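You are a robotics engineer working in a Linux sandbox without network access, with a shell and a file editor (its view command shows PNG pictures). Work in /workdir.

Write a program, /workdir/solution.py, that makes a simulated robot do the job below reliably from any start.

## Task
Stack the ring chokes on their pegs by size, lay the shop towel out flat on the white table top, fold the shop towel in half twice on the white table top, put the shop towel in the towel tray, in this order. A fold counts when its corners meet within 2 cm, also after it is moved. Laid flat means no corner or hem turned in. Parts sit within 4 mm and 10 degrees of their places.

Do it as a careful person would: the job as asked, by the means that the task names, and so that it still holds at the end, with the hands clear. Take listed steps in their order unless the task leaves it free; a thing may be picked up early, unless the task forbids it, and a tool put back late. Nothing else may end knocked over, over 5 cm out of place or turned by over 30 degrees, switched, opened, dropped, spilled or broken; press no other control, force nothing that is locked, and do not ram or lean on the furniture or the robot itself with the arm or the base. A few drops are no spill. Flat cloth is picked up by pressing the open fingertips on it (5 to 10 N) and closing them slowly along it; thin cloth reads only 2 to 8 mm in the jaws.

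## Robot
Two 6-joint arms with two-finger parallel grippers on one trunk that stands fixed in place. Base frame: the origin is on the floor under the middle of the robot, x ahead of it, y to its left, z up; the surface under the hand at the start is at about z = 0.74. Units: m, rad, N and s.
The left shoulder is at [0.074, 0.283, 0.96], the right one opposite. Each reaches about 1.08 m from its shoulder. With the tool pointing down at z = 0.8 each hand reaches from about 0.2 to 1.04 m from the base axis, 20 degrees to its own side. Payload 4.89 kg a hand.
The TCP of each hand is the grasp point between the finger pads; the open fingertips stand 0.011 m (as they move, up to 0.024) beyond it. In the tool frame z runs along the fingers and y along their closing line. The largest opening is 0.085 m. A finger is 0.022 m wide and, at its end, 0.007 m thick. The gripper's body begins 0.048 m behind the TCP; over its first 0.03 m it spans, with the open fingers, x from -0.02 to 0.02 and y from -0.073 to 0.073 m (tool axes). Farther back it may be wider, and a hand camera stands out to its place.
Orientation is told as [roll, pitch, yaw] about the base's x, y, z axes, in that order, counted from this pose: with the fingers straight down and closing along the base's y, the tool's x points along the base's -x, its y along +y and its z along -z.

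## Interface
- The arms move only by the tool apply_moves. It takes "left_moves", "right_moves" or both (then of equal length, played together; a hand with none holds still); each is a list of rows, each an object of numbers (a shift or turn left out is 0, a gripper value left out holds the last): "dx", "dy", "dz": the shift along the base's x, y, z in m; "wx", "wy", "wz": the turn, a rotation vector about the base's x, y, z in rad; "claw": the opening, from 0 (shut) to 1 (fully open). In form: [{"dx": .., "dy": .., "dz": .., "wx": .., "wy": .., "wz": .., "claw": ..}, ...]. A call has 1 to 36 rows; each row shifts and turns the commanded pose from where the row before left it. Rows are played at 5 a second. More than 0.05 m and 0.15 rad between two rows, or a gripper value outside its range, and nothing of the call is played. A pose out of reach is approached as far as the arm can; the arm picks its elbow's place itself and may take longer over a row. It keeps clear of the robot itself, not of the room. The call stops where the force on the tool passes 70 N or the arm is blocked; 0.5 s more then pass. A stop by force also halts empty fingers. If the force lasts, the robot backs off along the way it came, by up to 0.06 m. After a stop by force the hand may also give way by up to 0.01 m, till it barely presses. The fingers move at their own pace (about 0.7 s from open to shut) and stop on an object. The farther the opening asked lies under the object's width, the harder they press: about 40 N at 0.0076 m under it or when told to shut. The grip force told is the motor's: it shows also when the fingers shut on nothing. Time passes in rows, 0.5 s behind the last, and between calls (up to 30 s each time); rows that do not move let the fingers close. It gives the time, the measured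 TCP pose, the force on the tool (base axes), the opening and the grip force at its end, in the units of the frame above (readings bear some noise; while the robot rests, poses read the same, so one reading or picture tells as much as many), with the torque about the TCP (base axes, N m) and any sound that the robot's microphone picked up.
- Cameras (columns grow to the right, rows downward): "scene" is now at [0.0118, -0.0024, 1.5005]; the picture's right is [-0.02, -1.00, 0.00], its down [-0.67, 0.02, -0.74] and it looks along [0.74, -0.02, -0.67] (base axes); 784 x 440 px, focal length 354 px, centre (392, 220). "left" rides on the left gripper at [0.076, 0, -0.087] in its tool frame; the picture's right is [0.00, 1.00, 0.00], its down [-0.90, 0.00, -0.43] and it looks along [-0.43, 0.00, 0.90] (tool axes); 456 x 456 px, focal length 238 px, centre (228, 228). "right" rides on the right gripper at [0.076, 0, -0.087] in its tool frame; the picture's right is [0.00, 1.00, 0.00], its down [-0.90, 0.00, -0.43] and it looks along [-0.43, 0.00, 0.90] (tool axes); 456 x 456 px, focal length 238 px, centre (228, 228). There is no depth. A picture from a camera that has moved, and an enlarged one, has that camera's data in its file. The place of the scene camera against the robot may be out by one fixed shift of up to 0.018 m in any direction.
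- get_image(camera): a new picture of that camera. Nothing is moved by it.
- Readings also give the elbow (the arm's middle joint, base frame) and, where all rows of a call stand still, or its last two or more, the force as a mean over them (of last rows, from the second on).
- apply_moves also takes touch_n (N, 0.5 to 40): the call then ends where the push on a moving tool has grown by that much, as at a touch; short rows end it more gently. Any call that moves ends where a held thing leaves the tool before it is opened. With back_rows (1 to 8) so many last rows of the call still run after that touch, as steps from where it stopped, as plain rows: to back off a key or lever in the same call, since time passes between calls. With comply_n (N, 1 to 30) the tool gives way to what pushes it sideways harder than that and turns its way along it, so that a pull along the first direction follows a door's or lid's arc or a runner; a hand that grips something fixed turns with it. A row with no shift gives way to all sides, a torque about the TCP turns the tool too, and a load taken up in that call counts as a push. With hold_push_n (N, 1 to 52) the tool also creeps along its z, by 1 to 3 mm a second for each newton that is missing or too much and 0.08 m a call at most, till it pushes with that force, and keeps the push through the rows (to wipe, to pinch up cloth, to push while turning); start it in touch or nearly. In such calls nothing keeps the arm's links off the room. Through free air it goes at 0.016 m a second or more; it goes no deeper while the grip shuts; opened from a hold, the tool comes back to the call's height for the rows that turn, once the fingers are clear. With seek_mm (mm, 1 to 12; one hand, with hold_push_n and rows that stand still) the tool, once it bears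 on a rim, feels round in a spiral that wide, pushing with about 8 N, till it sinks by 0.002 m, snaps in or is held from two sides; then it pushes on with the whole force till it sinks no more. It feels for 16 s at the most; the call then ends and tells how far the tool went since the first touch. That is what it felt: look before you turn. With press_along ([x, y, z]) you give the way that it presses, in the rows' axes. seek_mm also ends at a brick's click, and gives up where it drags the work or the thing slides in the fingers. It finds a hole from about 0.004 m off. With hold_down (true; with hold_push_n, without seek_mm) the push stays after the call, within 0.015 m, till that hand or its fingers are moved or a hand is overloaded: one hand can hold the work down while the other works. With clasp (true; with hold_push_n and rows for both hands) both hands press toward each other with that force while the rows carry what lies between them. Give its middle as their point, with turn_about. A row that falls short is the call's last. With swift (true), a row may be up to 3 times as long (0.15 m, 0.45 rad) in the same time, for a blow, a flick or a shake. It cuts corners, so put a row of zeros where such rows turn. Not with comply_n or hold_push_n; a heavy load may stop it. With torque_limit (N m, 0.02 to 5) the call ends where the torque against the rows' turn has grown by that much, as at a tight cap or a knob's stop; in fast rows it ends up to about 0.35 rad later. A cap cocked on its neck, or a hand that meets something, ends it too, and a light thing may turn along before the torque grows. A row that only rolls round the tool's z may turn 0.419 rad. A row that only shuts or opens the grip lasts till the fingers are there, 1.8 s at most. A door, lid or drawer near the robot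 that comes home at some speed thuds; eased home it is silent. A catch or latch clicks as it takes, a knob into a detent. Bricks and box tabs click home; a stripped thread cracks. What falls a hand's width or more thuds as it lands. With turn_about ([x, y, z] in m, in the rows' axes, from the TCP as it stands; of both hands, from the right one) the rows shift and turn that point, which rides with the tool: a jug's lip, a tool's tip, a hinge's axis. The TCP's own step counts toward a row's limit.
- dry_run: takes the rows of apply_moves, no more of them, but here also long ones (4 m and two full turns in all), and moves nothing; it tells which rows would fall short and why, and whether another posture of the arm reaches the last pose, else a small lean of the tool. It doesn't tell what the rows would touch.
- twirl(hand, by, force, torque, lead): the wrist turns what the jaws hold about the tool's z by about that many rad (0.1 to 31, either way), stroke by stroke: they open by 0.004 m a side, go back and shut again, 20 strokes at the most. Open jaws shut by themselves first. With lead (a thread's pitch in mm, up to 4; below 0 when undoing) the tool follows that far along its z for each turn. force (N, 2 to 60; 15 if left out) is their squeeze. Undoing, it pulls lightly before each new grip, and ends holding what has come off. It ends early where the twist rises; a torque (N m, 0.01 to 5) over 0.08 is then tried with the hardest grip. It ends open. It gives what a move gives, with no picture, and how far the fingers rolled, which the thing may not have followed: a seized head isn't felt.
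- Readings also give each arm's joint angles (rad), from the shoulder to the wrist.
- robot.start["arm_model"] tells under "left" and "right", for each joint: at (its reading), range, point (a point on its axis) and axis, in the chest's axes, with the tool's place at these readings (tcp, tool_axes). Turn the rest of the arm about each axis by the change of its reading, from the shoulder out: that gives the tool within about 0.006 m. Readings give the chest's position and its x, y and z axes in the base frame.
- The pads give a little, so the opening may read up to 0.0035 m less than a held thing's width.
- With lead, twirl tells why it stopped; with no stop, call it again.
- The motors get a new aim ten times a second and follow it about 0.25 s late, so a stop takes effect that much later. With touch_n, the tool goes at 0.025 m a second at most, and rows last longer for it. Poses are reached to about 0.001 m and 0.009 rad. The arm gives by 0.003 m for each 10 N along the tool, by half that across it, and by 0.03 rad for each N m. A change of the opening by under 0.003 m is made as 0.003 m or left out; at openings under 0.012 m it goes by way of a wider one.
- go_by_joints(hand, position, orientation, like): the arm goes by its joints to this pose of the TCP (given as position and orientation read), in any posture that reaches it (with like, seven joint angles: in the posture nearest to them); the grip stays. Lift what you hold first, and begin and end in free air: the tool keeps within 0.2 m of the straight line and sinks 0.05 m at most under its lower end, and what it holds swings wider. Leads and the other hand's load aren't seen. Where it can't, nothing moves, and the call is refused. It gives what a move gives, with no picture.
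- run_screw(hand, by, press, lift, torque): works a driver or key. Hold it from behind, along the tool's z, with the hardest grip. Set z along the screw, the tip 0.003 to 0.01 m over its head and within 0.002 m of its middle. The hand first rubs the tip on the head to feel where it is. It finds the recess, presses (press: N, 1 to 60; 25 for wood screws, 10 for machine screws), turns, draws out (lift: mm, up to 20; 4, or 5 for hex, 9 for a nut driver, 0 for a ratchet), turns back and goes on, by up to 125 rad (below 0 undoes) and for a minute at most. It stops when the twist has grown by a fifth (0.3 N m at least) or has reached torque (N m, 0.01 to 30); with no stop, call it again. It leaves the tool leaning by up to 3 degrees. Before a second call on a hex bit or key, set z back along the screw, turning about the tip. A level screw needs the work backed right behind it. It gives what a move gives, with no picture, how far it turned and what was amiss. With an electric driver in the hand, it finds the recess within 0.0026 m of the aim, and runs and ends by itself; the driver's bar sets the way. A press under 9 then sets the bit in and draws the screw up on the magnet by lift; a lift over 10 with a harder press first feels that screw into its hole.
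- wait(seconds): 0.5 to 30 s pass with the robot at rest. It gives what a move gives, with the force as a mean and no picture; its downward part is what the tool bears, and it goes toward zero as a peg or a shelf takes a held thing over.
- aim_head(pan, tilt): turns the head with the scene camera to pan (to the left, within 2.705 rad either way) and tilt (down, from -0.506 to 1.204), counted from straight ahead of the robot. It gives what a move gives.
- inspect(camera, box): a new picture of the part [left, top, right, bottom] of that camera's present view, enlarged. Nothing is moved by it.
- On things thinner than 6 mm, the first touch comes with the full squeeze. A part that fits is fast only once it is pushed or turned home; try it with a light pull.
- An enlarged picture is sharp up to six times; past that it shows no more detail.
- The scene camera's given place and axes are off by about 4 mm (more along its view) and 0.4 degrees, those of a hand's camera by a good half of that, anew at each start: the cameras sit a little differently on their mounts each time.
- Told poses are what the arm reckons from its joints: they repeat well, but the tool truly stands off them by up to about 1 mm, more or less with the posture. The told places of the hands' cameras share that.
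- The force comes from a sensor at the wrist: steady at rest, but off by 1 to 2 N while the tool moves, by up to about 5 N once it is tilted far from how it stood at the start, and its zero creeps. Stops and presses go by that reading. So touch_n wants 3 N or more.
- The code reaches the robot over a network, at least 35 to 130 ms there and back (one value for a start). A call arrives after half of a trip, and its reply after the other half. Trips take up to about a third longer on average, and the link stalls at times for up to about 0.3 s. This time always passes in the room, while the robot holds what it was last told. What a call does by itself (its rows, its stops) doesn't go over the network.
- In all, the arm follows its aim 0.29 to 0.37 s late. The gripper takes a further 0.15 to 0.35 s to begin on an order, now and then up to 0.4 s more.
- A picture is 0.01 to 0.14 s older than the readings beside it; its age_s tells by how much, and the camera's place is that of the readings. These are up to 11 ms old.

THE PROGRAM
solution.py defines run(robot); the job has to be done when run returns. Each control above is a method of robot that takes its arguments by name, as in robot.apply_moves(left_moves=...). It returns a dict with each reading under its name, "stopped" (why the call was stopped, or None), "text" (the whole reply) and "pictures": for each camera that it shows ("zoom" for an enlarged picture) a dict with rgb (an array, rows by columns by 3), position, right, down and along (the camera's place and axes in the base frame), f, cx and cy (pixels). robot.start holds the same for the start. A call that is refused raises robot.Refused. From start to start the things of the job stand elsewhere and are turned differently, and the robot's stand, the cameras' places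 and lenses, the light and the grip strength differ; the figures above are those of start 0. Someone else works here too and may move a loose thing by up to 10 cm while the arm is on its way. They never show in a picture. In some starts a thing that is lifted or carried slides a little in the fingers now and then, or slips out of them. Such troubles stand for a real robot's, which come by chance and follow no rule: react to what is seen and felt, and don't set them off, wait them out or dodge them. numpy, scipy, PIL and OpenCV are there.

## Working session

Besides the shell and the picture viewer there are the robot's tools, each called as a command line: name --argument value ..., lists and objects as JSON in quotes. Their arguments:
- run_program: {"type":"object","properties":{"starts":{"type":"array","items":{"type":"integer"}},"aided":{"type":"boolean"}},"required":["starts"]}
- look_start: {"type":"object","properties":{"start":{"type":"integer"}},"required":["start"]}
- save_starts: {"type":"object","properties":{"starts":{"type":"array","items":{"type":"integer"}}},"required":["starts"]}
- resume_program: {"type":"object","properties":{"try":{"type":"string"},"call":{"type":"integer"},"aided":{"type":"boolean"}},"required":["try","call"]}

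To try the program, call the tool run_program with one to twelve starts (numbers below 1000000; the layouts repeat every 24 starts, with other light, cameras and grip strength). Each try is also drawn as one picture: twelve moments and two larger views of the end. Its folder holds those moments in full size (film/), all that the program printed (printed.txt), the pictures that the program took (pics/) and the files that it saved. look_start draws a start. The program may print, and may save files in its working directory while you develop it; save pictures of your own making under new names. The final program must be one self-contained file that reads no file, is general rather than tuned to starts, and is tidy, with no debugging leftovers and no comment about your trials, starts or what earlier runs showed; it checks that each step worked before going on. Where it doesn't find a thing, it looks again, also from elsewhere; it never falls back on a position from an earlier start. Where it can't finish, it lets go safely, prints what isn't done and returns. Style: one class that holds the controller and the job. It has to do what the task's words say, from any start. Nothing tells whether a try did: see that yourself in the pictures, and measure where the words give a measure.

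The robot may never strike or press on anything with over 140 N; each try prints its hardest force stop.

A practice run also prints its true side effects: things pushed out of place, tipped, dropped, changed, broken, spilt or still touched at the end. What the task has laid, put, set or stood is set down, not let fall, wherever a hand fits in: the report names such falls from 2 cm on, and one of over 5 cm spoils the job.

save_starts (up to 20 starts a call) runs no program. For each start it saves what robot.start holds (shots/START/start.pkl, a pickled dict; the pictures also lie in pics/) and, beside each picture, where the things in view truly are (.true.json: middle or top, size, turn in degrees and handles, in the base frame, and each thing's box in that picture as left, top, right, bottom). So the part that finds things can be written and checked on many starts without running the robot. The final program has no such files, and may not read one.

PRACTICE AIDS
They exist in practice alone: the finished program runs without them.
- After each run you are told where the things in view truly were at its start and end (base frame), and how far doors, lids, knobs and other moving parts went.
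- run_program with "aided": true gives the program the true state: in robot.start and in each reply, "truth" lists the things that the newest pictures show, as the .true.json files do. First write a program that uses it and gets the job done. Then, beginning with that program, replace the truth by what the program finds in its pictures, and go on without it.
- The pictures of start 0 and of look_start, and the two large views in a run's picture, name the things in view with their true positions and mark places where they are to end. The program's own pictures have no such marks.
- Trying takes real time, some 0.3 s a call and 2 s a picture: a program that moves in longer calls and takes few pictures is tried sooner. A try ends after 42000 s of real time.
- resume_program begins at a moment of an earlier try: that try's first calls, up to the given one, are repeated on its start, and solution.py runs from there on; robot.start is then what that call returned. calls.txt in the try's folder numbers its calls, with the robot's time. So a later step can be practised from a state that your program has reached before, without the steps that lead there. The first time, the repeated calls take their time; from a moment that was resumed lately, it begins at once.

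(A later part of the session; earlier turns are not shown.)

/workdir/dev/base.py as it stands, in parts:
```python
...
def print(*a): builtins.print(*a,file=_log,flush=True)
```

run_program --starts '[248,249,250,251,252,253,254,255,256,257,258,259]'

```text
start 248: the program ran to its end; ended at 726 s after 349 calls; force stops 0; side effects: none; picture: runs/046_start248/film.png
truly, at the start (base frame, m): large ring choke middle [0.728, 0.455, 0.749], turned 13.0 degrees; large ring choke middle [0.705, 0.231, 0.749], turned -48.0 degrees; large ring choke middle [0.743, 0.03, 0.749], turned -52.0 degrees; medium ring choke middle [0.622, 0.201, 0.748], turned 9.0 degrees; medium ring choke middle [0.825, 0.13, 0.748], turned -72.0 degrees; medium ring choke middle [0.832, 0.31, 0.748], turned -9.0 degrees; small ring choke middle [0.711, 0.111, 0.746], turned 103.0 degrees; small ring choke middle [0.681, 0.367, 0.746], turned -5.0 degrees; small ring choke middle [0.828, 0.239, 0.746], turned 20.0 degrees; shop towel middle [0.877, -0.164, 0.746], its own corners [[0.681, -0.103, 0.741], [0.758, -0.327, 0.741], [1.074, -0.239, 0.742], [1.007, -0.031, 0.741]], 45% lying open; white table top top [0.89, -0.13, 0.74], turned -90.0 degrees; towel tray top [0.795, -0.535, 0.744], turned -90.0 degrees; towel tray middle [0.795, -0.535, 0.757], turned -90.0 degrees
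truly, at the end (base frame, m): large ring choke middle [0.919, 0.309, 0.784], turned 12.0 degrees; large ring choke middle [0.92, 0.31, 0.802], turned -55.0 degrees; large ring choke middle [0.921, 0.309, 0.767], turned -54.0 degrees; medium ring choke middle [0.919, 0.239, 0.797], turned 9.0 degrees; medium ring choke middle [0.92, 0.24, 0.766], turned -52.0 degrees; medium ring choke middle [0.92, 0.239, 0.781], turned 60.0 degrees; small ring choke middle [0.92, 0.179, 0.777], turned 102.0 degrees; small ring choke middle [0.919, 0.179, 0.789], turned -7.0 degrees; small ring choke middle [0.92, 0.18, 0.764], turned 79.0 degrees; shop towel middle [0.796, -0.542, 0.748], its own corners [[0.706, -0.658, 0.746], [0.716, -0.652, 0.745], [0.714, -0.654, 0.75], [0.716, -0.653, 0.748]], 27% lying open; white table top top [0.89, -0.13, 0.74], turned -90.0 degrees; towel tray top [0.796, -0.538, 0.744], turned -90.0 degrees; towel tray middle [0.796, -0.538, 0.757], turned -90.0 degrees
The job is done.

start 249: the program ran to its end; ended at 693 s after 348 calls; force stops 0; side effects: none; picture: runs/046_start249/film.png
truly, at the start (base frame, m): large ring choke middle [0.674, 0.416, 0.749], turned -27.0 degrees; large ring choke middle [0.78, 0.309, 0.749], turned 155.0 degrees; large ring choke middle [0.864, 0.106, 0.749], turned -104.0 degrees; medium ring choke middle [0.7, 0.319, 0.748], turned -95.0 degrees; medium ring choke middle [0.779, 0.178, 0.748], turned -88.0 degrees; medium ring choke middle [0.944, 0.416, 0.748], turned -73.0 degrees; small ring choke middle [0.665, 0.049, 0.746], turned 4.0 degrees; small ring choke middle [0.771, 0.377, 0.746], turned -180.0 degrees; small ring choke middle [0.856, 0.253, 0.746], turned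 -158.0 degrees; shop towel middle [0.821, -0.153, 0.746], its own corners [[0.628, -0.082, 0.741], [0.694, -0.309, 0.741], [1.013, -0.237, 0.741], [0.958, -0.026, 0.741]], 46% lying open; white table top top [0.89, -0.13, 0.74], turned -90.0 degrees; towel tray top [0.795, -0.535, 0.744], turned -90.0 degrees
truly, at the end (base frame, m): large ring choke middle [0.92, 0.31, 0.802], turned -27.0 degrees; large ring choke middle [0.92, 0.309, 0.784], turned 155.0 degrees; large ring choke middle [0.92, 0.309, 0.767], turned -104.0 degrees; medium ring choke middle [0.92, 0.24, 0.797], turned -93.0 degrees; medium ring choke middle [0.919, 0.239, 0.781], turned -89.0 degrees; medium ring choke middle [0.92, 0.239, 0.766], turned -63.0 degrees; small ring choke middle [0.92, 0.179, 0.789], turned 4.0 degrees; small ring choke middle [0.92, 0.179, 0.764], turned -180.0 degrees; small ring choke middle [0.92, 0.178, 0.777], turned -68.0 degrees; shop towel middle [0.794, -0.541, 0.748], its own corners [[0.701, -0.656, 0.746], [0.711, -0.649, 0.745], [0.709, -0.65, 0.751], [0.711, -0.65, 0.749]], 27% lying open; white table top top [0.89, -0.13, 0.74], turned -90.0 degrees; towel tray top [0.794, -0.539, 0.744], turned -90.0 degrees; towel tray middle [0.794, -0.539, 0.757], turned -90.0 degrees
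The job is done.

start 250: the program ran to its end; ended at 697 s after 338 calls; force stops 0; side effects: none; picture: runs/046_start250/film.png
truly, at the start (base frame, m): large ring choke middle [0.66, 0.399, 0.749], turned -126.0 degrees; large ring choke middle [0.749, 0.258, 0.749], turned -91.0 degrees; large ring choke middle [0.738, 0.074, 0.749], turned 100.0 degrees; medium ring choke middle [0.764, 0.344, 0.748], turned -13.0 degrees; medium ring choke middle [0.779, 0.183, 0.748], turned -97.0 degrees; medium ring choke middle [0.845, 0.331, 0.748], turned 155.0 degrees; small ring choke middle [0.632, 0.116, 0.746], turned -96.0 degrees; small ring choke middle [0.772, 0.425, 0.746], turned 54.0 degrees; small ring choke middle [0.704, 0.184, 0.746], turned -69.0 degrees; shop towel middle [0.874, -0.149, 0.746], its own corners [[0.696, -0.048, 0.741], [0.717, -0.272, 0.741], [1.051, -0.263, 0.741], [1.031, -0.048, 0.741]], 45% lying open; white table top top [0.89, -0.13, 0.74], turned -90.0 degrees; towel tray top [0.795, -0.535, 0.744], turned -90.0 degrees; towel tray middle [0.795, -0.535, 0.757], turned -90.0 degrees
truly, at the end (base frame, m): large ring choke middle [0.92, 0.309, 0.802], turned -126.0 degrees; large ring choke middle [0.92, 0.309, 0.767], turned -90.0 degrees; large ring choke middle [0.92, 0.309, 0.784], turned 100.0 degrees; medium ring choke middle [0.92, 0.24, 0.797], turned -13.0 degrees; medium ring choke middle [0.92, 0.24, 0.781], turned -96.0 degrees; medium ring choke middle [0.921, 0.239, 0.766], turned -124.0 degrees; small ring choke middle [0.92, 0.179, 0.789], turned -95.0 degrees; small ring choke middle [0.92, 0.179, 0.764], turned 54.0 degrees; small ring choke middle [0.919, 0.179, 0.777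], turned -68.0 degrees; shop towel middle [0.794, -0.537, 0.748], its own corners [[0.702, -0.652, 0.745], [0.716, -0.65, 0.745], [0.713, -0.648, 0.75], [0.715, -0.649, 0.749]], 26% lying open; white table top top [0.89, -0.13, 0.74], turned -90.0 degrees; towel tray top [0.795, -0.535, 0.744], turned -90.0 degrees; towel tray middle [0.795, -0.535, 0.757], turned -90.0 degrees
The job is done.

start 251: the program ran to its end; ended at 710 s after 358 calls; force stops 0; side effects: none; picture: runs/046_start251/film.png
truly, at the start (base frame, m): large ring choke middle [0.645, 0.315, 0.749], turned 82.0 degrees; large ring choke middle [0.726, 0.244, 0.749], turned -90.0 degrees; large ring choke middle [0.881, 0.039, 0.749], turned -122.0 degrees; medium ring choke middle [0.639, 0.233, 0.748], turned -55.0 degrees; medium ring choke middle [0.814, 0.126, 0.748], turned -91.0 degrees; medium ring choke middle [0.967, 0.39, 0.748], turned -122.0 degrees; small ring choke middle [0.74, 0.101, 0.746], turned 152.0 degrees; small ring choke middle [0.783, 0.318, 0.746], turned -99.0 degrees; small ring choke middle [0.788, 0.252, 0.746], turned -77.0 degrees; shop towel middle [0.862, -0.175, 0.746], its own corners [[0.673, -0.093, 0.741], [0.726, -0.323, 0.741], [1.05, -0.268, 0.741], [1.005, -0.057, 0.741]], 45% lying open; white table top top [0.89, -0.13, 0.74], turned -90.0 degrees; towel tray top [0.795, -0.535, 0.744], turned -90.0 degrees; towel tray middle [0.795, -0.535, 0.757], turned -90.0 degrees
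truly, at the end (base frame, m): large ring choke middle [0.92, 0.309, 0.802], turned 83.0 degrees; large ring choke middle [0.92, 0.308, 0.784], turned -90.0 degrees; large ring choke middle [0.919, 0.309, 0.767], turned -124.0 degrees; medium ring choke middle [0.919, 0.239, 0.797], turned -56.0 degrees; medium ring choke middle [0.919, 0.239, 0.781], turned -92.0 degrees; medium ring choke middle [0.92, 0.24, 0.766], turned -125.0 degrees; small ring choke middle [0.92, 0.178, 0.789], turned 152.0 degrees; small ring choke middle [0.921, 0.179, 0.764], turned -99.0 degrees; small ring choke middle [0.92, 0.18, 0.777], turned -25.0 degrees; shop towel middle [0.795, -0.537, 0.748], its own corners [[0.704, -0.654, 0.745], [0.716, -0.65, 0.745], [0.715, -0.648, 0.752], [0.716, -0.647, 0.75]], 26% lying open; white table top top [0.89, -0.13, 0.74], turned -90.0 degrees; towel tray top [0.794, -0.537, 0.744], turned -90.0 degrees; towel tray middle [0.794, -0.537, 0.757], turned -90.0 degrees
The job is done.

start 252: the program ran to its end; ended at 684 s after 357 calls; force stops 0; side effects: none; picture: runs/046_start252/film.png
truly, at the start (base frame, m): large ring choke middle [0.652, 0.371, 0.749], turned -78.0 degrees; large ring choke middle [0.735, 0.246, 0.749], turned -69.0 degrees; large ring choke middle [0.784, 0.124, 0.749], turned 151.0 degrees; medium ring choke middle [0.642, 0.234, 0.748], turned -81.0 degrees; medium ring choke middle [0.753, 0.04, 0.748], turned -172.0 degrees; medium ring choke middle [0.816, 0.343, 0.748], turned -74.0 degrees; small ring choke middle [0.653, 0.167, 0.746], turned 36.0 degrees; small ring choke middle [0.737, 0.381, 0.746], turned -95.0 degrees; small ring choke middle [0.82, 0.229, 0.746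], turned -113.0 degrees; shop towel middle [0.825, -0.192, 0.746], its own corners [[0.622, -0.159, 0.741], [0.731, -0.37, 0.741], [1.031, -0.237, 0.741], [0.935, -0.04, 0.741]], 46% lying open; white table top top [0.89, -0.13, 0.74], turned -90.0 degrees; towel tray top [0.795, -0.535, 0.744], turned -90.0 degrees; towel tray middle [0.795, -0.535, 0.757], turned -90.0 degrees
truly, at the end (base frame, m): large ring choke middle [0.921, 0.309, 0.802], turned -78.0 degrees; large ring choke middle [0.92, 0.309, 0.784], turned -70.0 degrees; large ring choke middle [0.921, 0.309, 0.767], turned 151.0 degrees; medium ring choke middle [0.919, 0.239, 0.797], turned -90.0 degrees; medium ring choke middle [0.92, 0.239, 0.781], turned -173.0 degrees; medium ring choke middle [0.921, 0.239, 0.766], turned -75.0 degrees; small ring choke middle [0.92, 0.179, 0.789], turned 36.0 degrees; small ring choke middle [0.92, 0.179, 0.777], turned -89.0 degrees; small ring choke middle [0.92, 0.178, 0.764], turned -115.0 degrees; shop towel middle [0.792, -0.543, 0.748], its own corners [[0.704, -0.658, 0.746], [0.713, -0.651, 0.745], [0.712, -0.655, 0.751], [0.71, -0.653, 0.75]], 27% lying open; white table top top [0.89, -0.13, 0.74], turned -90.0 degrees; towel tray top [0.796, -0.539, 0.744], turned -90.0 degrees; towel tray middle [0.796, -0.539, 0.757], turned -90.0 degrees
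The job is done.

start 253: the program ran to its end; ended at 676 s after 361 calls; force stops 0; side effects: none; picture: runs/046_start253/film.png
truly, at the start (base frame, m): large ring choke middle [0.696, 0.44, 0.749], turned -43.0 degrees; large ring choke middle [0.732, 0.289, 0.749], turned 160.0 degrees; large ring choke middle [0.773, 0.081, 0.749], turned -112.0 degrees; medium ring choke middle [0.646, 0.333, 0.748], turned 157.0 degrees; medium ring choke middle [0.76, 0.206, 0.748], turned -176.0 degrees; medium ring choke middle [0.818, 0.321, 0.748], turned -87.0 degrees; small ring choke middle [0.644, 0.045, 0.746], turned -60.0 degrees; small ring choke middle [0.854, 0.404, 0.746], turned 29.0 degrees; small ring choke middle [0.842, 0.258, 0.746], turned -79.0 degrees; shop towel middle [0.838, -0.106, 0.746], its own corners [[0.643, -0.043, 0.741], [0.716, -0.266, 0.741], [1.034, -0.183, 0.741], [0.97, 0.025, 0.741]], 46% lying open; white table top top [0.89, -0.13, 0.74], turned -90.0 degrees; towel tray top [0.795, -0.535, 0.744], turned -90.0 degrees; towel tray middle [0.795, -0.535, 0.757], turned -90.0 degrees
truly, at the end (base frame, m): large ring choke middle [0.92, 0.308, 0.802], turned -49.0 degrees; large ring choke middle [0.92, 0.309, 0.784], turned 159.0 degrees; large ring choke middle [0.92, 0.309, 0.767], turned -113.0 degrees; medium ring choke middle [0.92, 0.239, 0.797], turned 157.0 degrees; medium ring choke middle [0.92, 0.239, 0.781], turned -177.0 degrees; medium ring choke middle [0.921, 0.239, 0.766], turned -87.0 degrees; small ring choke middle [0.92, 0.179, 0.789], turned -59.0 degrees; small ring choke middle [0.92, 0.179, 0.764], turned 28.0 degrees; small ring choke middle [0.92, 0.179, 0.777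], turned 1.0 degrees; shop towel middle [0.798, -0.538, 0.748], its own corners [[0.708, -0.655, 0.746], [0.716, -0.649, 0.745], [0.714, -0.647, 0.751], [0.716, -0.646, 0.749]], 27% lying open; white table top top [0.89, -0.13, 0.74], turned -90.0 degrees; towel tray top [0.797, -0.537, 0.744], turned -90.0 degrees; towel tray middle [0.797, -0.537, 0.757], turned -90.0 degrees
The job is done.

start 254: the program ran to its end; ended at 687 s after 349 calls; force stops 0; side effects: none; picture: runs/046_start254/film.png
truly, at the start (base frame, m): large ring choke middle [0.666, 0.373, 0.749], turned -99.0 degrees; large ring choke middle [0.71, 0.279, 0.749], turned -67.0 degrees; large ring choke middle [0.788, 0.141, 0.749], turned -58.0 degrees; medium ring choke middle [0.62, 0.29, 0.748], turned -2.0 degrees; medium ring choke middle [0.683, 0.197, 0.748], turned -163.0 degrees; medium ring choke middle [0.856, 0.444, 0.748], turned 131.0 degrees; small ring choke middle [0.707, 0.059, 0.746], turned -147.0 degrees; small ring choke middle [0.76, 0.406, 0.746], turned 157.0 degrees; small ring choke middle [0.821, 0.271, 0.746], turned -73.0 degrees; shop towel middle [0.842, -0.153, 0.746], its own corners [[0.636, -0.152, 0.741], [0.774, -0.342, 0.741], [1.052, -0.168, 0.741], [0.927, 0.012, 0.741]], 46% lying open; white table top top [0.89, -0.13, 0.74], turned -90.0 degrees; towel tray top [0.795, -0.535, 0.744], turned -90.0 degrees
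truly, at the end (base frame, m): large ring choke middle [0.92, 0.309, 0.802], turned -98.0 degrees; large ring choke middle [0.92, 0.309, 0.784], turned -67.0 degrees; large ring choke middle [0.92, 0.308, 0.767], turned -58.0 degrees; medium ring choke middle [0.92, 0.239, 0.797], turned -2.0 degrees; medium ring choke middle [0.92, 0.239, 0.781], turned -163.0 degrees; medium ring choke middle [0.92, 0.239, 0.766], turned 130.0 degrees; small ring choke middle [0.919, 0.179, 0.789], turned -147.0 degrees; small ring choke middle [0.919, 0.179, 0.777], turned 162.0 degrees; small ring choke middle [0.919, 0.179, 0.764], turned -83.0 degrees; shop towel middle [0.791, -0.542, 0.748], its own corners [[0.703, -0.66, 0.746], [0.711, -0.651, 0.745], [0.712, -0.654, 0.75], [0.71, -0.652, 0.749]], 27% lying open; white table top top [0.89, -0.13, 0.74], turned -90.0 degrees; towel tray top [0.793, -0.539, 0.744], turned -90.0 degrees; towel tray middle [0.793, -0.539, 0.757], turned -90.0 degrees
The job is done.

start 255: the program ran to its end; ended at 691 s after 348 calls; force stops 0; side effects: none; picture: runs/046_start255/film.png
truly, at the start (base frame, m): large ring choke middle [0.63, 0.386, 0.749], turned 142.0 degrees; large ring choke middle [0.733, 0.307, 0.749], turned -81.0 degrees; large ring choke middle [0.849, 0.12, 0.749], turned 40.0 degrees; medium ring choke middle [0.659, 0.205, 0.748], turned -84.0 degrees; medium ring choke middle [0.739, 0.163, 0.748], turned -3.0 degrees; medium ring choke middle [0.821, 0.431, 0.748], turned 166.0 degrees; small ring choke middle [0.752, 0.222, 0.746], turned -163.0 degrees; small ring choke middle [0.812, 0.333, 0.746], turned 66.0 degrees; small ring choke middle [0.83, 0.228, 0.746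], turned -131.0 degrees; shop towel middle [0.82, -0.121, 0.746], its own corners [[0.638, -0.027, 0.741], [0.675, -0.26, 0.741], [1.002, -0.222, 0.741], [0.972, -0.012, 0.741]], 45% lying open; white table top top [0.89, -0.08, 0.74], turned -90.0 degrees; towel tray top [0.795, -0.485, 0.744], turned -90.0 degrees
truly, at the end (base frame, m): large ring choke middle [0.921, 0.359, 0.802], turned 142.0 degrees; large ring choke middle [0.921, 0.36, 0.784], turned -82.0 degrees; large ring choke middle [0.921, 0.359, 0.767], turned 40.0 degrees; medium ring choke middle [0.921, 0.289, 0.797], turned -85.0 degrees; medium ring choke middle [0.921, 0.289, 0.781], turned -3.0 degrees; medium ring choke middle [0.921, 0.289, 0.766], turned 167.0 degrees; small ring choke middle [0.92, 0.229, 0.789], turned -162.0 degrees; small ring choke middle [0.919, 0.229, 0.777], turned 54.0 degrees; small ring choke middle [0.92, 0.229, 0.764], turned -71.0 degrees; shop towel middle [0.797, -0.487, 0.748], its own corners [[0.708, -0.603, 0.746], [0.717, -0.598, 0.745], [0.715, -0.596, 0.751], [0.713, -0.595, 0.75]], 26% lying open; white table top top [0.89, -0.08, 0.74], turned -90.0 degrees; towel tray top [0.795, -0.485, 0.744], turned -90.0 degrees; towel tray middle [0.795, -0.485, 0.757], turned -90.0 degrees
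The job is done.

start 256: the program ran to its end; ended at 733 s after 356 calls; force stops 0; side effects: none; picture: runs/046_start256/film.png
truly, at the start (base frame, m): large ring choke middle [0.657, 0.394, 0.749], turned -148.0 degrees; large ring choke middle [0.743, 0.261, 0.749], turned 16.0 degrees; large ring choke middle [0.814, 0.03, 0.749], turned -120.0 degrees; medium ring choke middle [0.642, 0.278, 0.748], turned -96.0 degrees; medium ring choke middle [0.729, 0.13, 0.748], turned -109.0 degrees; medium ring choke middle [0.832, 0.35, 0.748], turned -53.0 degrees; small ring choke middle [0.692, 0.041, 0.746], turned 82.0 degrees; small ring choke middle [0.738, 0.367, 0.746], turned 13.0 degrees; small ring choke middle [0.806, 0.173, 0.746], turned -33.0 degrees; shop towel middle [0.844, -0.107, 0.746], its own corners [[0.65, -0.038, 0.741], [0.718, -0.265, 0.741], [1.038, -0.185, 0.741], [0.98, 0.021, 0.741]], 45% lying open; white table top top [0.89, -0.13, 0.74], turned -90.0 degrees; towel tray top [0.795, -0.535, 0.744], turned -90.0 degrees
truly, at the end (base frame, m): large ring choke middle [0.919, 0.309, 0.802], turned -148.0 degrees; large ring choke middle [0.92, 0.309, 0.784], turned 18.0 degrees; large ring choke middle [0.921, 0.309, 0.767], turned -127.0 degrees; medium ring choke middle [0.92, 0.239, 0.797], turned -90.0 degrees; medium ring choke middle [0.92, 0.239, 0.781], turned -107.0 degrees; medium ring choke middle [0.919, 0.238, 0.766], turned -90.0 degrees; small ring choke middle [0.921, 0.179, 0.789], turned 83.0 degrees; small ring choke middle [0.921, 0.179, 0.777], turned 19.0 degrees; small ring choke middle [0.921, 0.18, 0.764], turned -33.0 degrees; shop towel middle [0.8, -0.537, 0.748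], its own corners [[0.711, -0.654, 0.746], [0.721, -0.646, 0.745], [0.722, -0.652, 0.75], [0.722, -0.649, 0.748]], 27% lying open; white table top top [0.89, -0.13, 0.74], turned -90.0 degrees; towel tray top [0.798, -0.535, 0.744], turned -91.0 degrees; towel tray middle [0.798, -0.535, 0.757], turned -91.0 degrees
The job is done.

start 257: the program ran to its end; ended at 737 s after 357 calls; force stops 0; side effects: none; picture: runs/046_start257/film.png
truly, at the start (base frame, m): large ring choke middle [0.667, 0.414, 0.749], turned -118.0 degrees; large ring choke middle [0.743, 0.325, 0.749], turned 116.0 degrees; large ring choke middle [0.918, 0.111, 0.749], turned 22.0 degrees; medium ring choke middle [0.641, 0.277, 0.748], turned -89.0 degrees; medium ring choke middle [0.79, 0.149, 0.748], turned -34.0 degrees; medium ring choke middle [0.822, 0.387, 0.748], turned 89.0 degrees; small ring choke middle [0.681, 0.114, 0.746], turned 159.0 degrees; small ring choke middle [0.822, 0.468, 0.746], turned -58.0 degrees; small ring choke middle [0.747, 0.233, 0.746], turned -76.0 degrees; shop towel middle [0.841, -0.034, 0.746], its own corners [[0.659, 0.06, 0.741], [0.696, -0.173, 0.741], [1.022, -0.143, 0.741], [0.993, 0.075, 0.741]], 46% lying open; white table top top [0.89, -0.08, 0.74], turned -90.0 degrees; towel tray top [0.795, -0.485, 0.744], turned -90.0 degrees; towel tray middle [0.795, -0.485, 0.757], turned -90.0 degrees
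truly, at the end (base frame, m): large ring choke middle [0.92, 0.359, 0.802], turned -118.0 degrees; large ring choke middle [0.92, 0.359, 0.784], turned 116.0 degrees; large ring choke middle [0.92, 0.359, 0.767], turned 21.0 degrees; medium ring choke middle [0.92, 0.289, 0.797], turned -89.0 degrees; medium ring choke middle [0.92, 0.289, 0.781], turned -34.0 degrees; medium ring choke middle [0.92, 0.289, 0.766], turned 150.0 degrees; small ring choke middle [0.919, 0.229, 0.789], turned 160.0 degrees; small ring choke middle [0.919, 0.229, 0.764], turned -55.0 degrees; small ring choke middle [0.921, 0.228, 0.777], turned -81.0 degrees; shop towel middle [0.797, -0.489, 0.748], its own corners [[0.708, -0.605, 0.746], [0.719, -0.601, 0.745], [0.72, -0.604, 0.751], [0.721, -0.603, 0.749]], 26% lying open; white table top top [0.89, -0.08, 0.74], turned -90.0 degrees; towel tray top [0.795, -0.488, 0.744], turned -90.0 degrees; towel tray middle [0.795, -0.488, 0.757], turned -90.0 degrees
The job is done.

start 258: the program ran to its end; ended at 702 s after 347 calls; force stops 0; side effects: none; picture: runs/046_start258/film.png
truly, at the start (base frame, m): large ring choke middle [0.746, 0.45, 0.749], turned -136.0 degrees; large ring choke middle [0.657, 0.201, 0.749], turned 10.0 degrees; large ring choke middle [0.842, 0.153, 0.749], turned 131.0 degrees; medium ring choke middle [0.642, 0.297, 0.748], turned -137.0 degrees; medium ring choke middle [0.824, 0.065, 0.748], turned 116.0 degrees; medium ring choke middle [0.733, 0.228, 0.748], turned -178.0 degrees; small ring choke middle [0.651, 0.132, 0.746], turned -169.0 degrees; small ring choke middle [0.721, 0.297, 0.746], turned -65.0 degrees; small ring choke middle [0.83, 0.306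, 0.746], turned -179.0 degrees; shop towel middle [0.862, -0.11, 0.746], its own corners [[0.669, -0.04, 0.741], [0.735, -0.266, 0.741], [1.055, -0.192, 0.741], [0.998, 0.017, 0.741]], 46% lying open; white table top top [0.89, -0.13, 0.74], turned -90.0 degrees; towel tray top [0.795, -0.535, 0.744], turned -90.0 degrees
truly, at the end (base frame, m): large ring choke middle [0.92, 0.309, 0.784], turned -132.0 degrees; large ring choke middle [0.92, 0.31, 0.802], turned 16.0 degrees; large ring choke middle [0.921, 0.309, 0.767], turned -162.0 degrees; medium ring choke middle [0.919, 0.239, 0.797], turned -128.0 degrees; medium ring choke middle [0.92, 0.24, 0.766], turned 117.0 degrees; medium ring choke middle [0.919, 0.238, 0.781], turned -177.0 degrees; small ring choke middle [0.921, 0.179, 0.789], turned -168.0 degrees; small ring choke middle [0.921, 0.179, 0.777], turned -64.0 degrees; small ring choke middle [0.921, 0.178, 0.764], turned -120.0 degrees; shop towel middle [0.796, -0.536, 0.748], its own corners [[0.708, -0.653, 0.746], [0.717, -0.647, 0.745], [0.718, -0.65, 0.75], [0.719, -0.648, 0.749]], 27% lying open; white table top top [0.89, -0.13, 0.74], turned -90.0 degrees; towel tray top [0.794, -0.536, 0.744], turned -90.0 degrees; towel tray middle [0.794, -0.536, 0.757], turned -90.0 degrees
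The job is done.

start 259: the program ran to its end; ended at 740 s after 359 calls; force stops 0; side effects: none; picture: runs/046_start259/film.png
truly, at the start (base frame, m): large ring choke middle [0.643, 0.408, 0.749], turned 143.0 degrees; large ring choke middle [0.727, 0.248, 0.749], turned -80.0 degrees; large ring choke middle [0.916, 0.09, 0.749], turned 24.0 degrees; medium ring choke middle [0.652, 0.248, 0.748], turned -95.0 degrees; medium ring choke middle [0.781, 0.105, 0.748], turned -111.0 degrees; medium ring choke middle [0.815, 0.391, 0.748], turned 139.0 degrees; small ring choke middle [0.665, 0.023, 0.746], turned -103.0 degrees; small ring choke middle [0.703, 0.33, 0.746], turned 133.0 degrees; small ring choke middle [0.807, 0.227, 0.746], turned 139.0 degrees; shop towel middle [0.826, -0.113, 0.746], its own corners [[0.626, -0.067, 0.741], [0.718, -0.283, 0.741], [1.028, -0.172, 0.741], [0.947, 0.03, 0.741]], 45% lying open; white table top top [0.89, -0.13, 0.74], turned -90.0 degrees; towel tray top [0.795, -0.535, 0.744], turned -90.0 degrees; towel tray middle [0.795, -0.535, 0.757], turned -90.0 degrees
truly, at the end (base frame, m): large ring choke middle [0.919, 0.309, 0.802], turned 143.0 degrees; large ring choke middle [0.919, 0.309, 0.784], turned -111.0 degrees; large ring choke middle [0.919, 0.309, 0.767], turned 24.0 degrees; medium ring choke middle [0.919, 0.239, 0.797], turned -92.0 degrees; medium ring choke middle [0.92, 0.24, 0.781], turned -111.0 degrees; medium ring choke middle [0.92, 0.239, 0.766], turned 92.0 degrees; small ring choke middle [0.919, 0.179, 0.789], turned -103.0 degrees; small ring choke middle [0.919, 0.179, 0.777], turned 126.0 degrees; small ring choke middle [0.92, 0.18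, 0.764], turned 135.0 degrees; shop towel middle [0.795, -0.54, 0.748], its own corners [[0.704, -0.657, 0.745], [0.716, -0.653, 0.745], [0.715, -0.651, 0.751], [0.717, -0.652, 0.75]], 26% lying open; white table top top [0.89, -0.13, 0.74], turned -90.0 degrees; towel tray top [0.795, -0.537, 0.744], turned -90.0 degrees; towel tray middle [0.795, -0.537, 0.757], turned -90.0 degrees
The job is done.
```

```bash
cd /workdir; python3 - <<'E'
import numpy as np
C={248:[[0.706,-0.658,0.746],[0.716,-0.652,0.745],[0.714,-0.654,0.75],[0.716,-0.653,0.748]],
249:[[0.701,-0.656,0.746],[0.711,-0.649,0.745],[0.709,-0.65,0.751],[0.711,-0.65,0.749]],
250:[[0.702,-0.652,0.745],[0.716,-0.65,0.745],[0.713,-0.648,0.75],[0.715,-0.649,0.749]],
251:[[0.704,-0.654,0.745],[0.716,-0.65,0.745],[0.715,-0.648,0.752],[0.716,-0.647,0.75]],
252:[[0.704,-0.658,0.746],[0.713,-0.651,0.745],[0.712,-0.655,0.751],[0.71,-0.653,0.75]],
253:[[0.708,-0.655,0.746],[0.716,-0.649,0.745],[0.714,-0.647,0.751],[0.716,-0.646,0.749]],
254:[[0.703,-0.66,0.746],[0.711,-0.651,0.745],[0.712,-0.654,0.75],[0.71,-0.652,0.749]],
255:[[0.708,-0.603,0.746],[0.717,-0.598,0.745],[0.715,-0.596,0.751],[0.713,-0.595,0.75]],
256:[[0.711,-0.654,0.746],[0.721,-0.646,0.745],[0.722,-0.652,0.75],[0.722,-0.649,0.748]],
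257:[[0.708,-0.605,0.746],[0.719,-0.601,0.745],[0.72,-0.604,0.751],[0.721,-0.603,0.749]],
258:[[0.708,-0.653,0.746],[0.717,-0.647,0.745],[0.718,-0.65,0.75],[0.719,-0.648,0.749]],
259:[[0.704,-0.657,0.745],[0.716,-0.653,0.745],[0.715,-0.651,0.751],[0.717,-0.652,0.75]]}
for k,c in C.items():
    c=np.array(c)*1000; d=np.linalg.norm(c[:,None]-c[None],axis=2); print(k, round(d.max(),1))
E
python3 dev/stages.py dev/v.png 046 248,249,250,251,252,253; python3 dev/stages.py dev/v2.png 046 254,255,256,257,258,259; cat dev/p_rings.py | sed -n '/def stack_chokes/,$p'; grep -n "def " dev/p_rings.py
```

```text
248 11.7
249 12.2
250 14.1
251 14.8
252 11.4
253 12.4
254 12.1
255 11.1
256 12.8
257 13.5
258 12.4
259 14.8
    def stack_chokes(self):
        """Stack loose chokes till no more are seen; tells whether none went missing on the way.

        Those that the stacks would hide go first.
        """
        known = 0
        for _ in range(16):
            chokes, stacked = self.loose_chokes(), sum(peg.count for peg in self.pegs)
            known = max(known, stacked + sum(choke.quality > 0.4 for choke in chokes))
            print("survey", [(c.size, round(c.quality, 2), self.vs_truth(c.centre)) for c in chokes])  # DEV
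            if not chokes:
                return 0 < known == stacked
            while chokes:
                plans = [self.plan_grasp(choke, [other for other in chokes if other is not choke])
                         for choke in chokes if choke.quality > 0.4]
                plans = [plan for plan in plans if plan and plan.room > 0]
                if not plans:
                    self.free_choke(chokes[0])
                    break
                plan = min(plans, key=lambda plan: plan.cost - 0.05 * plan.pose[:2] @ self.board.across)
                chokes = [choke for choke in chokes if choke is not plan.choke]
                print("choke", plan.choke.size, np.round(plan.pose, 3), round(plan.room, 3), self.now["t"])  # DEV
                if not self.stack_choke(plan):
                    break
        raise RuntimeError("not all ring chokes are on their pegs")

4:    def choke_outline(pic, centre, size):
13:    def fit_choke(self, pic, centre, size, search=0.006):
43:    def find_chokes(self, pic, view):
61:    def on_peg(self, pic, point):
68:    def calibrate(self, scene_pic):
90:        def misfit(scaled):
102:    def find_board(self, pic):
128:    def sight_peg(self, pic, peg):
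157:    def find_pegs(self):
176:    def measure_peg(self, peg):
187:    def place_peg(self, peg, pics):
201:    def room_for_fingers(self, choke, yaw, others, from_cloth):
203:        def spots(widths, depths):
217:    def grasp_pose(self, centre, size, yaw):
227:    def plan_grasp(self, choke, others):
239:    def pick_choke(self, plan):
264:    def holds_choke(self, size):
268:    def carrying(grasp, held, centre, yaw):
274:    def set_choke_down(self, size, grasp, held):
281:    def thread_choke(self, size, over, held):
304:    def stack_choke(self, plan):
334:    def slide(self, spot, shift, above=0.0):
345:    def free_choke(self, choke):
362:    def loose_chokes(self):
373:    def stack_chokes(self):
```

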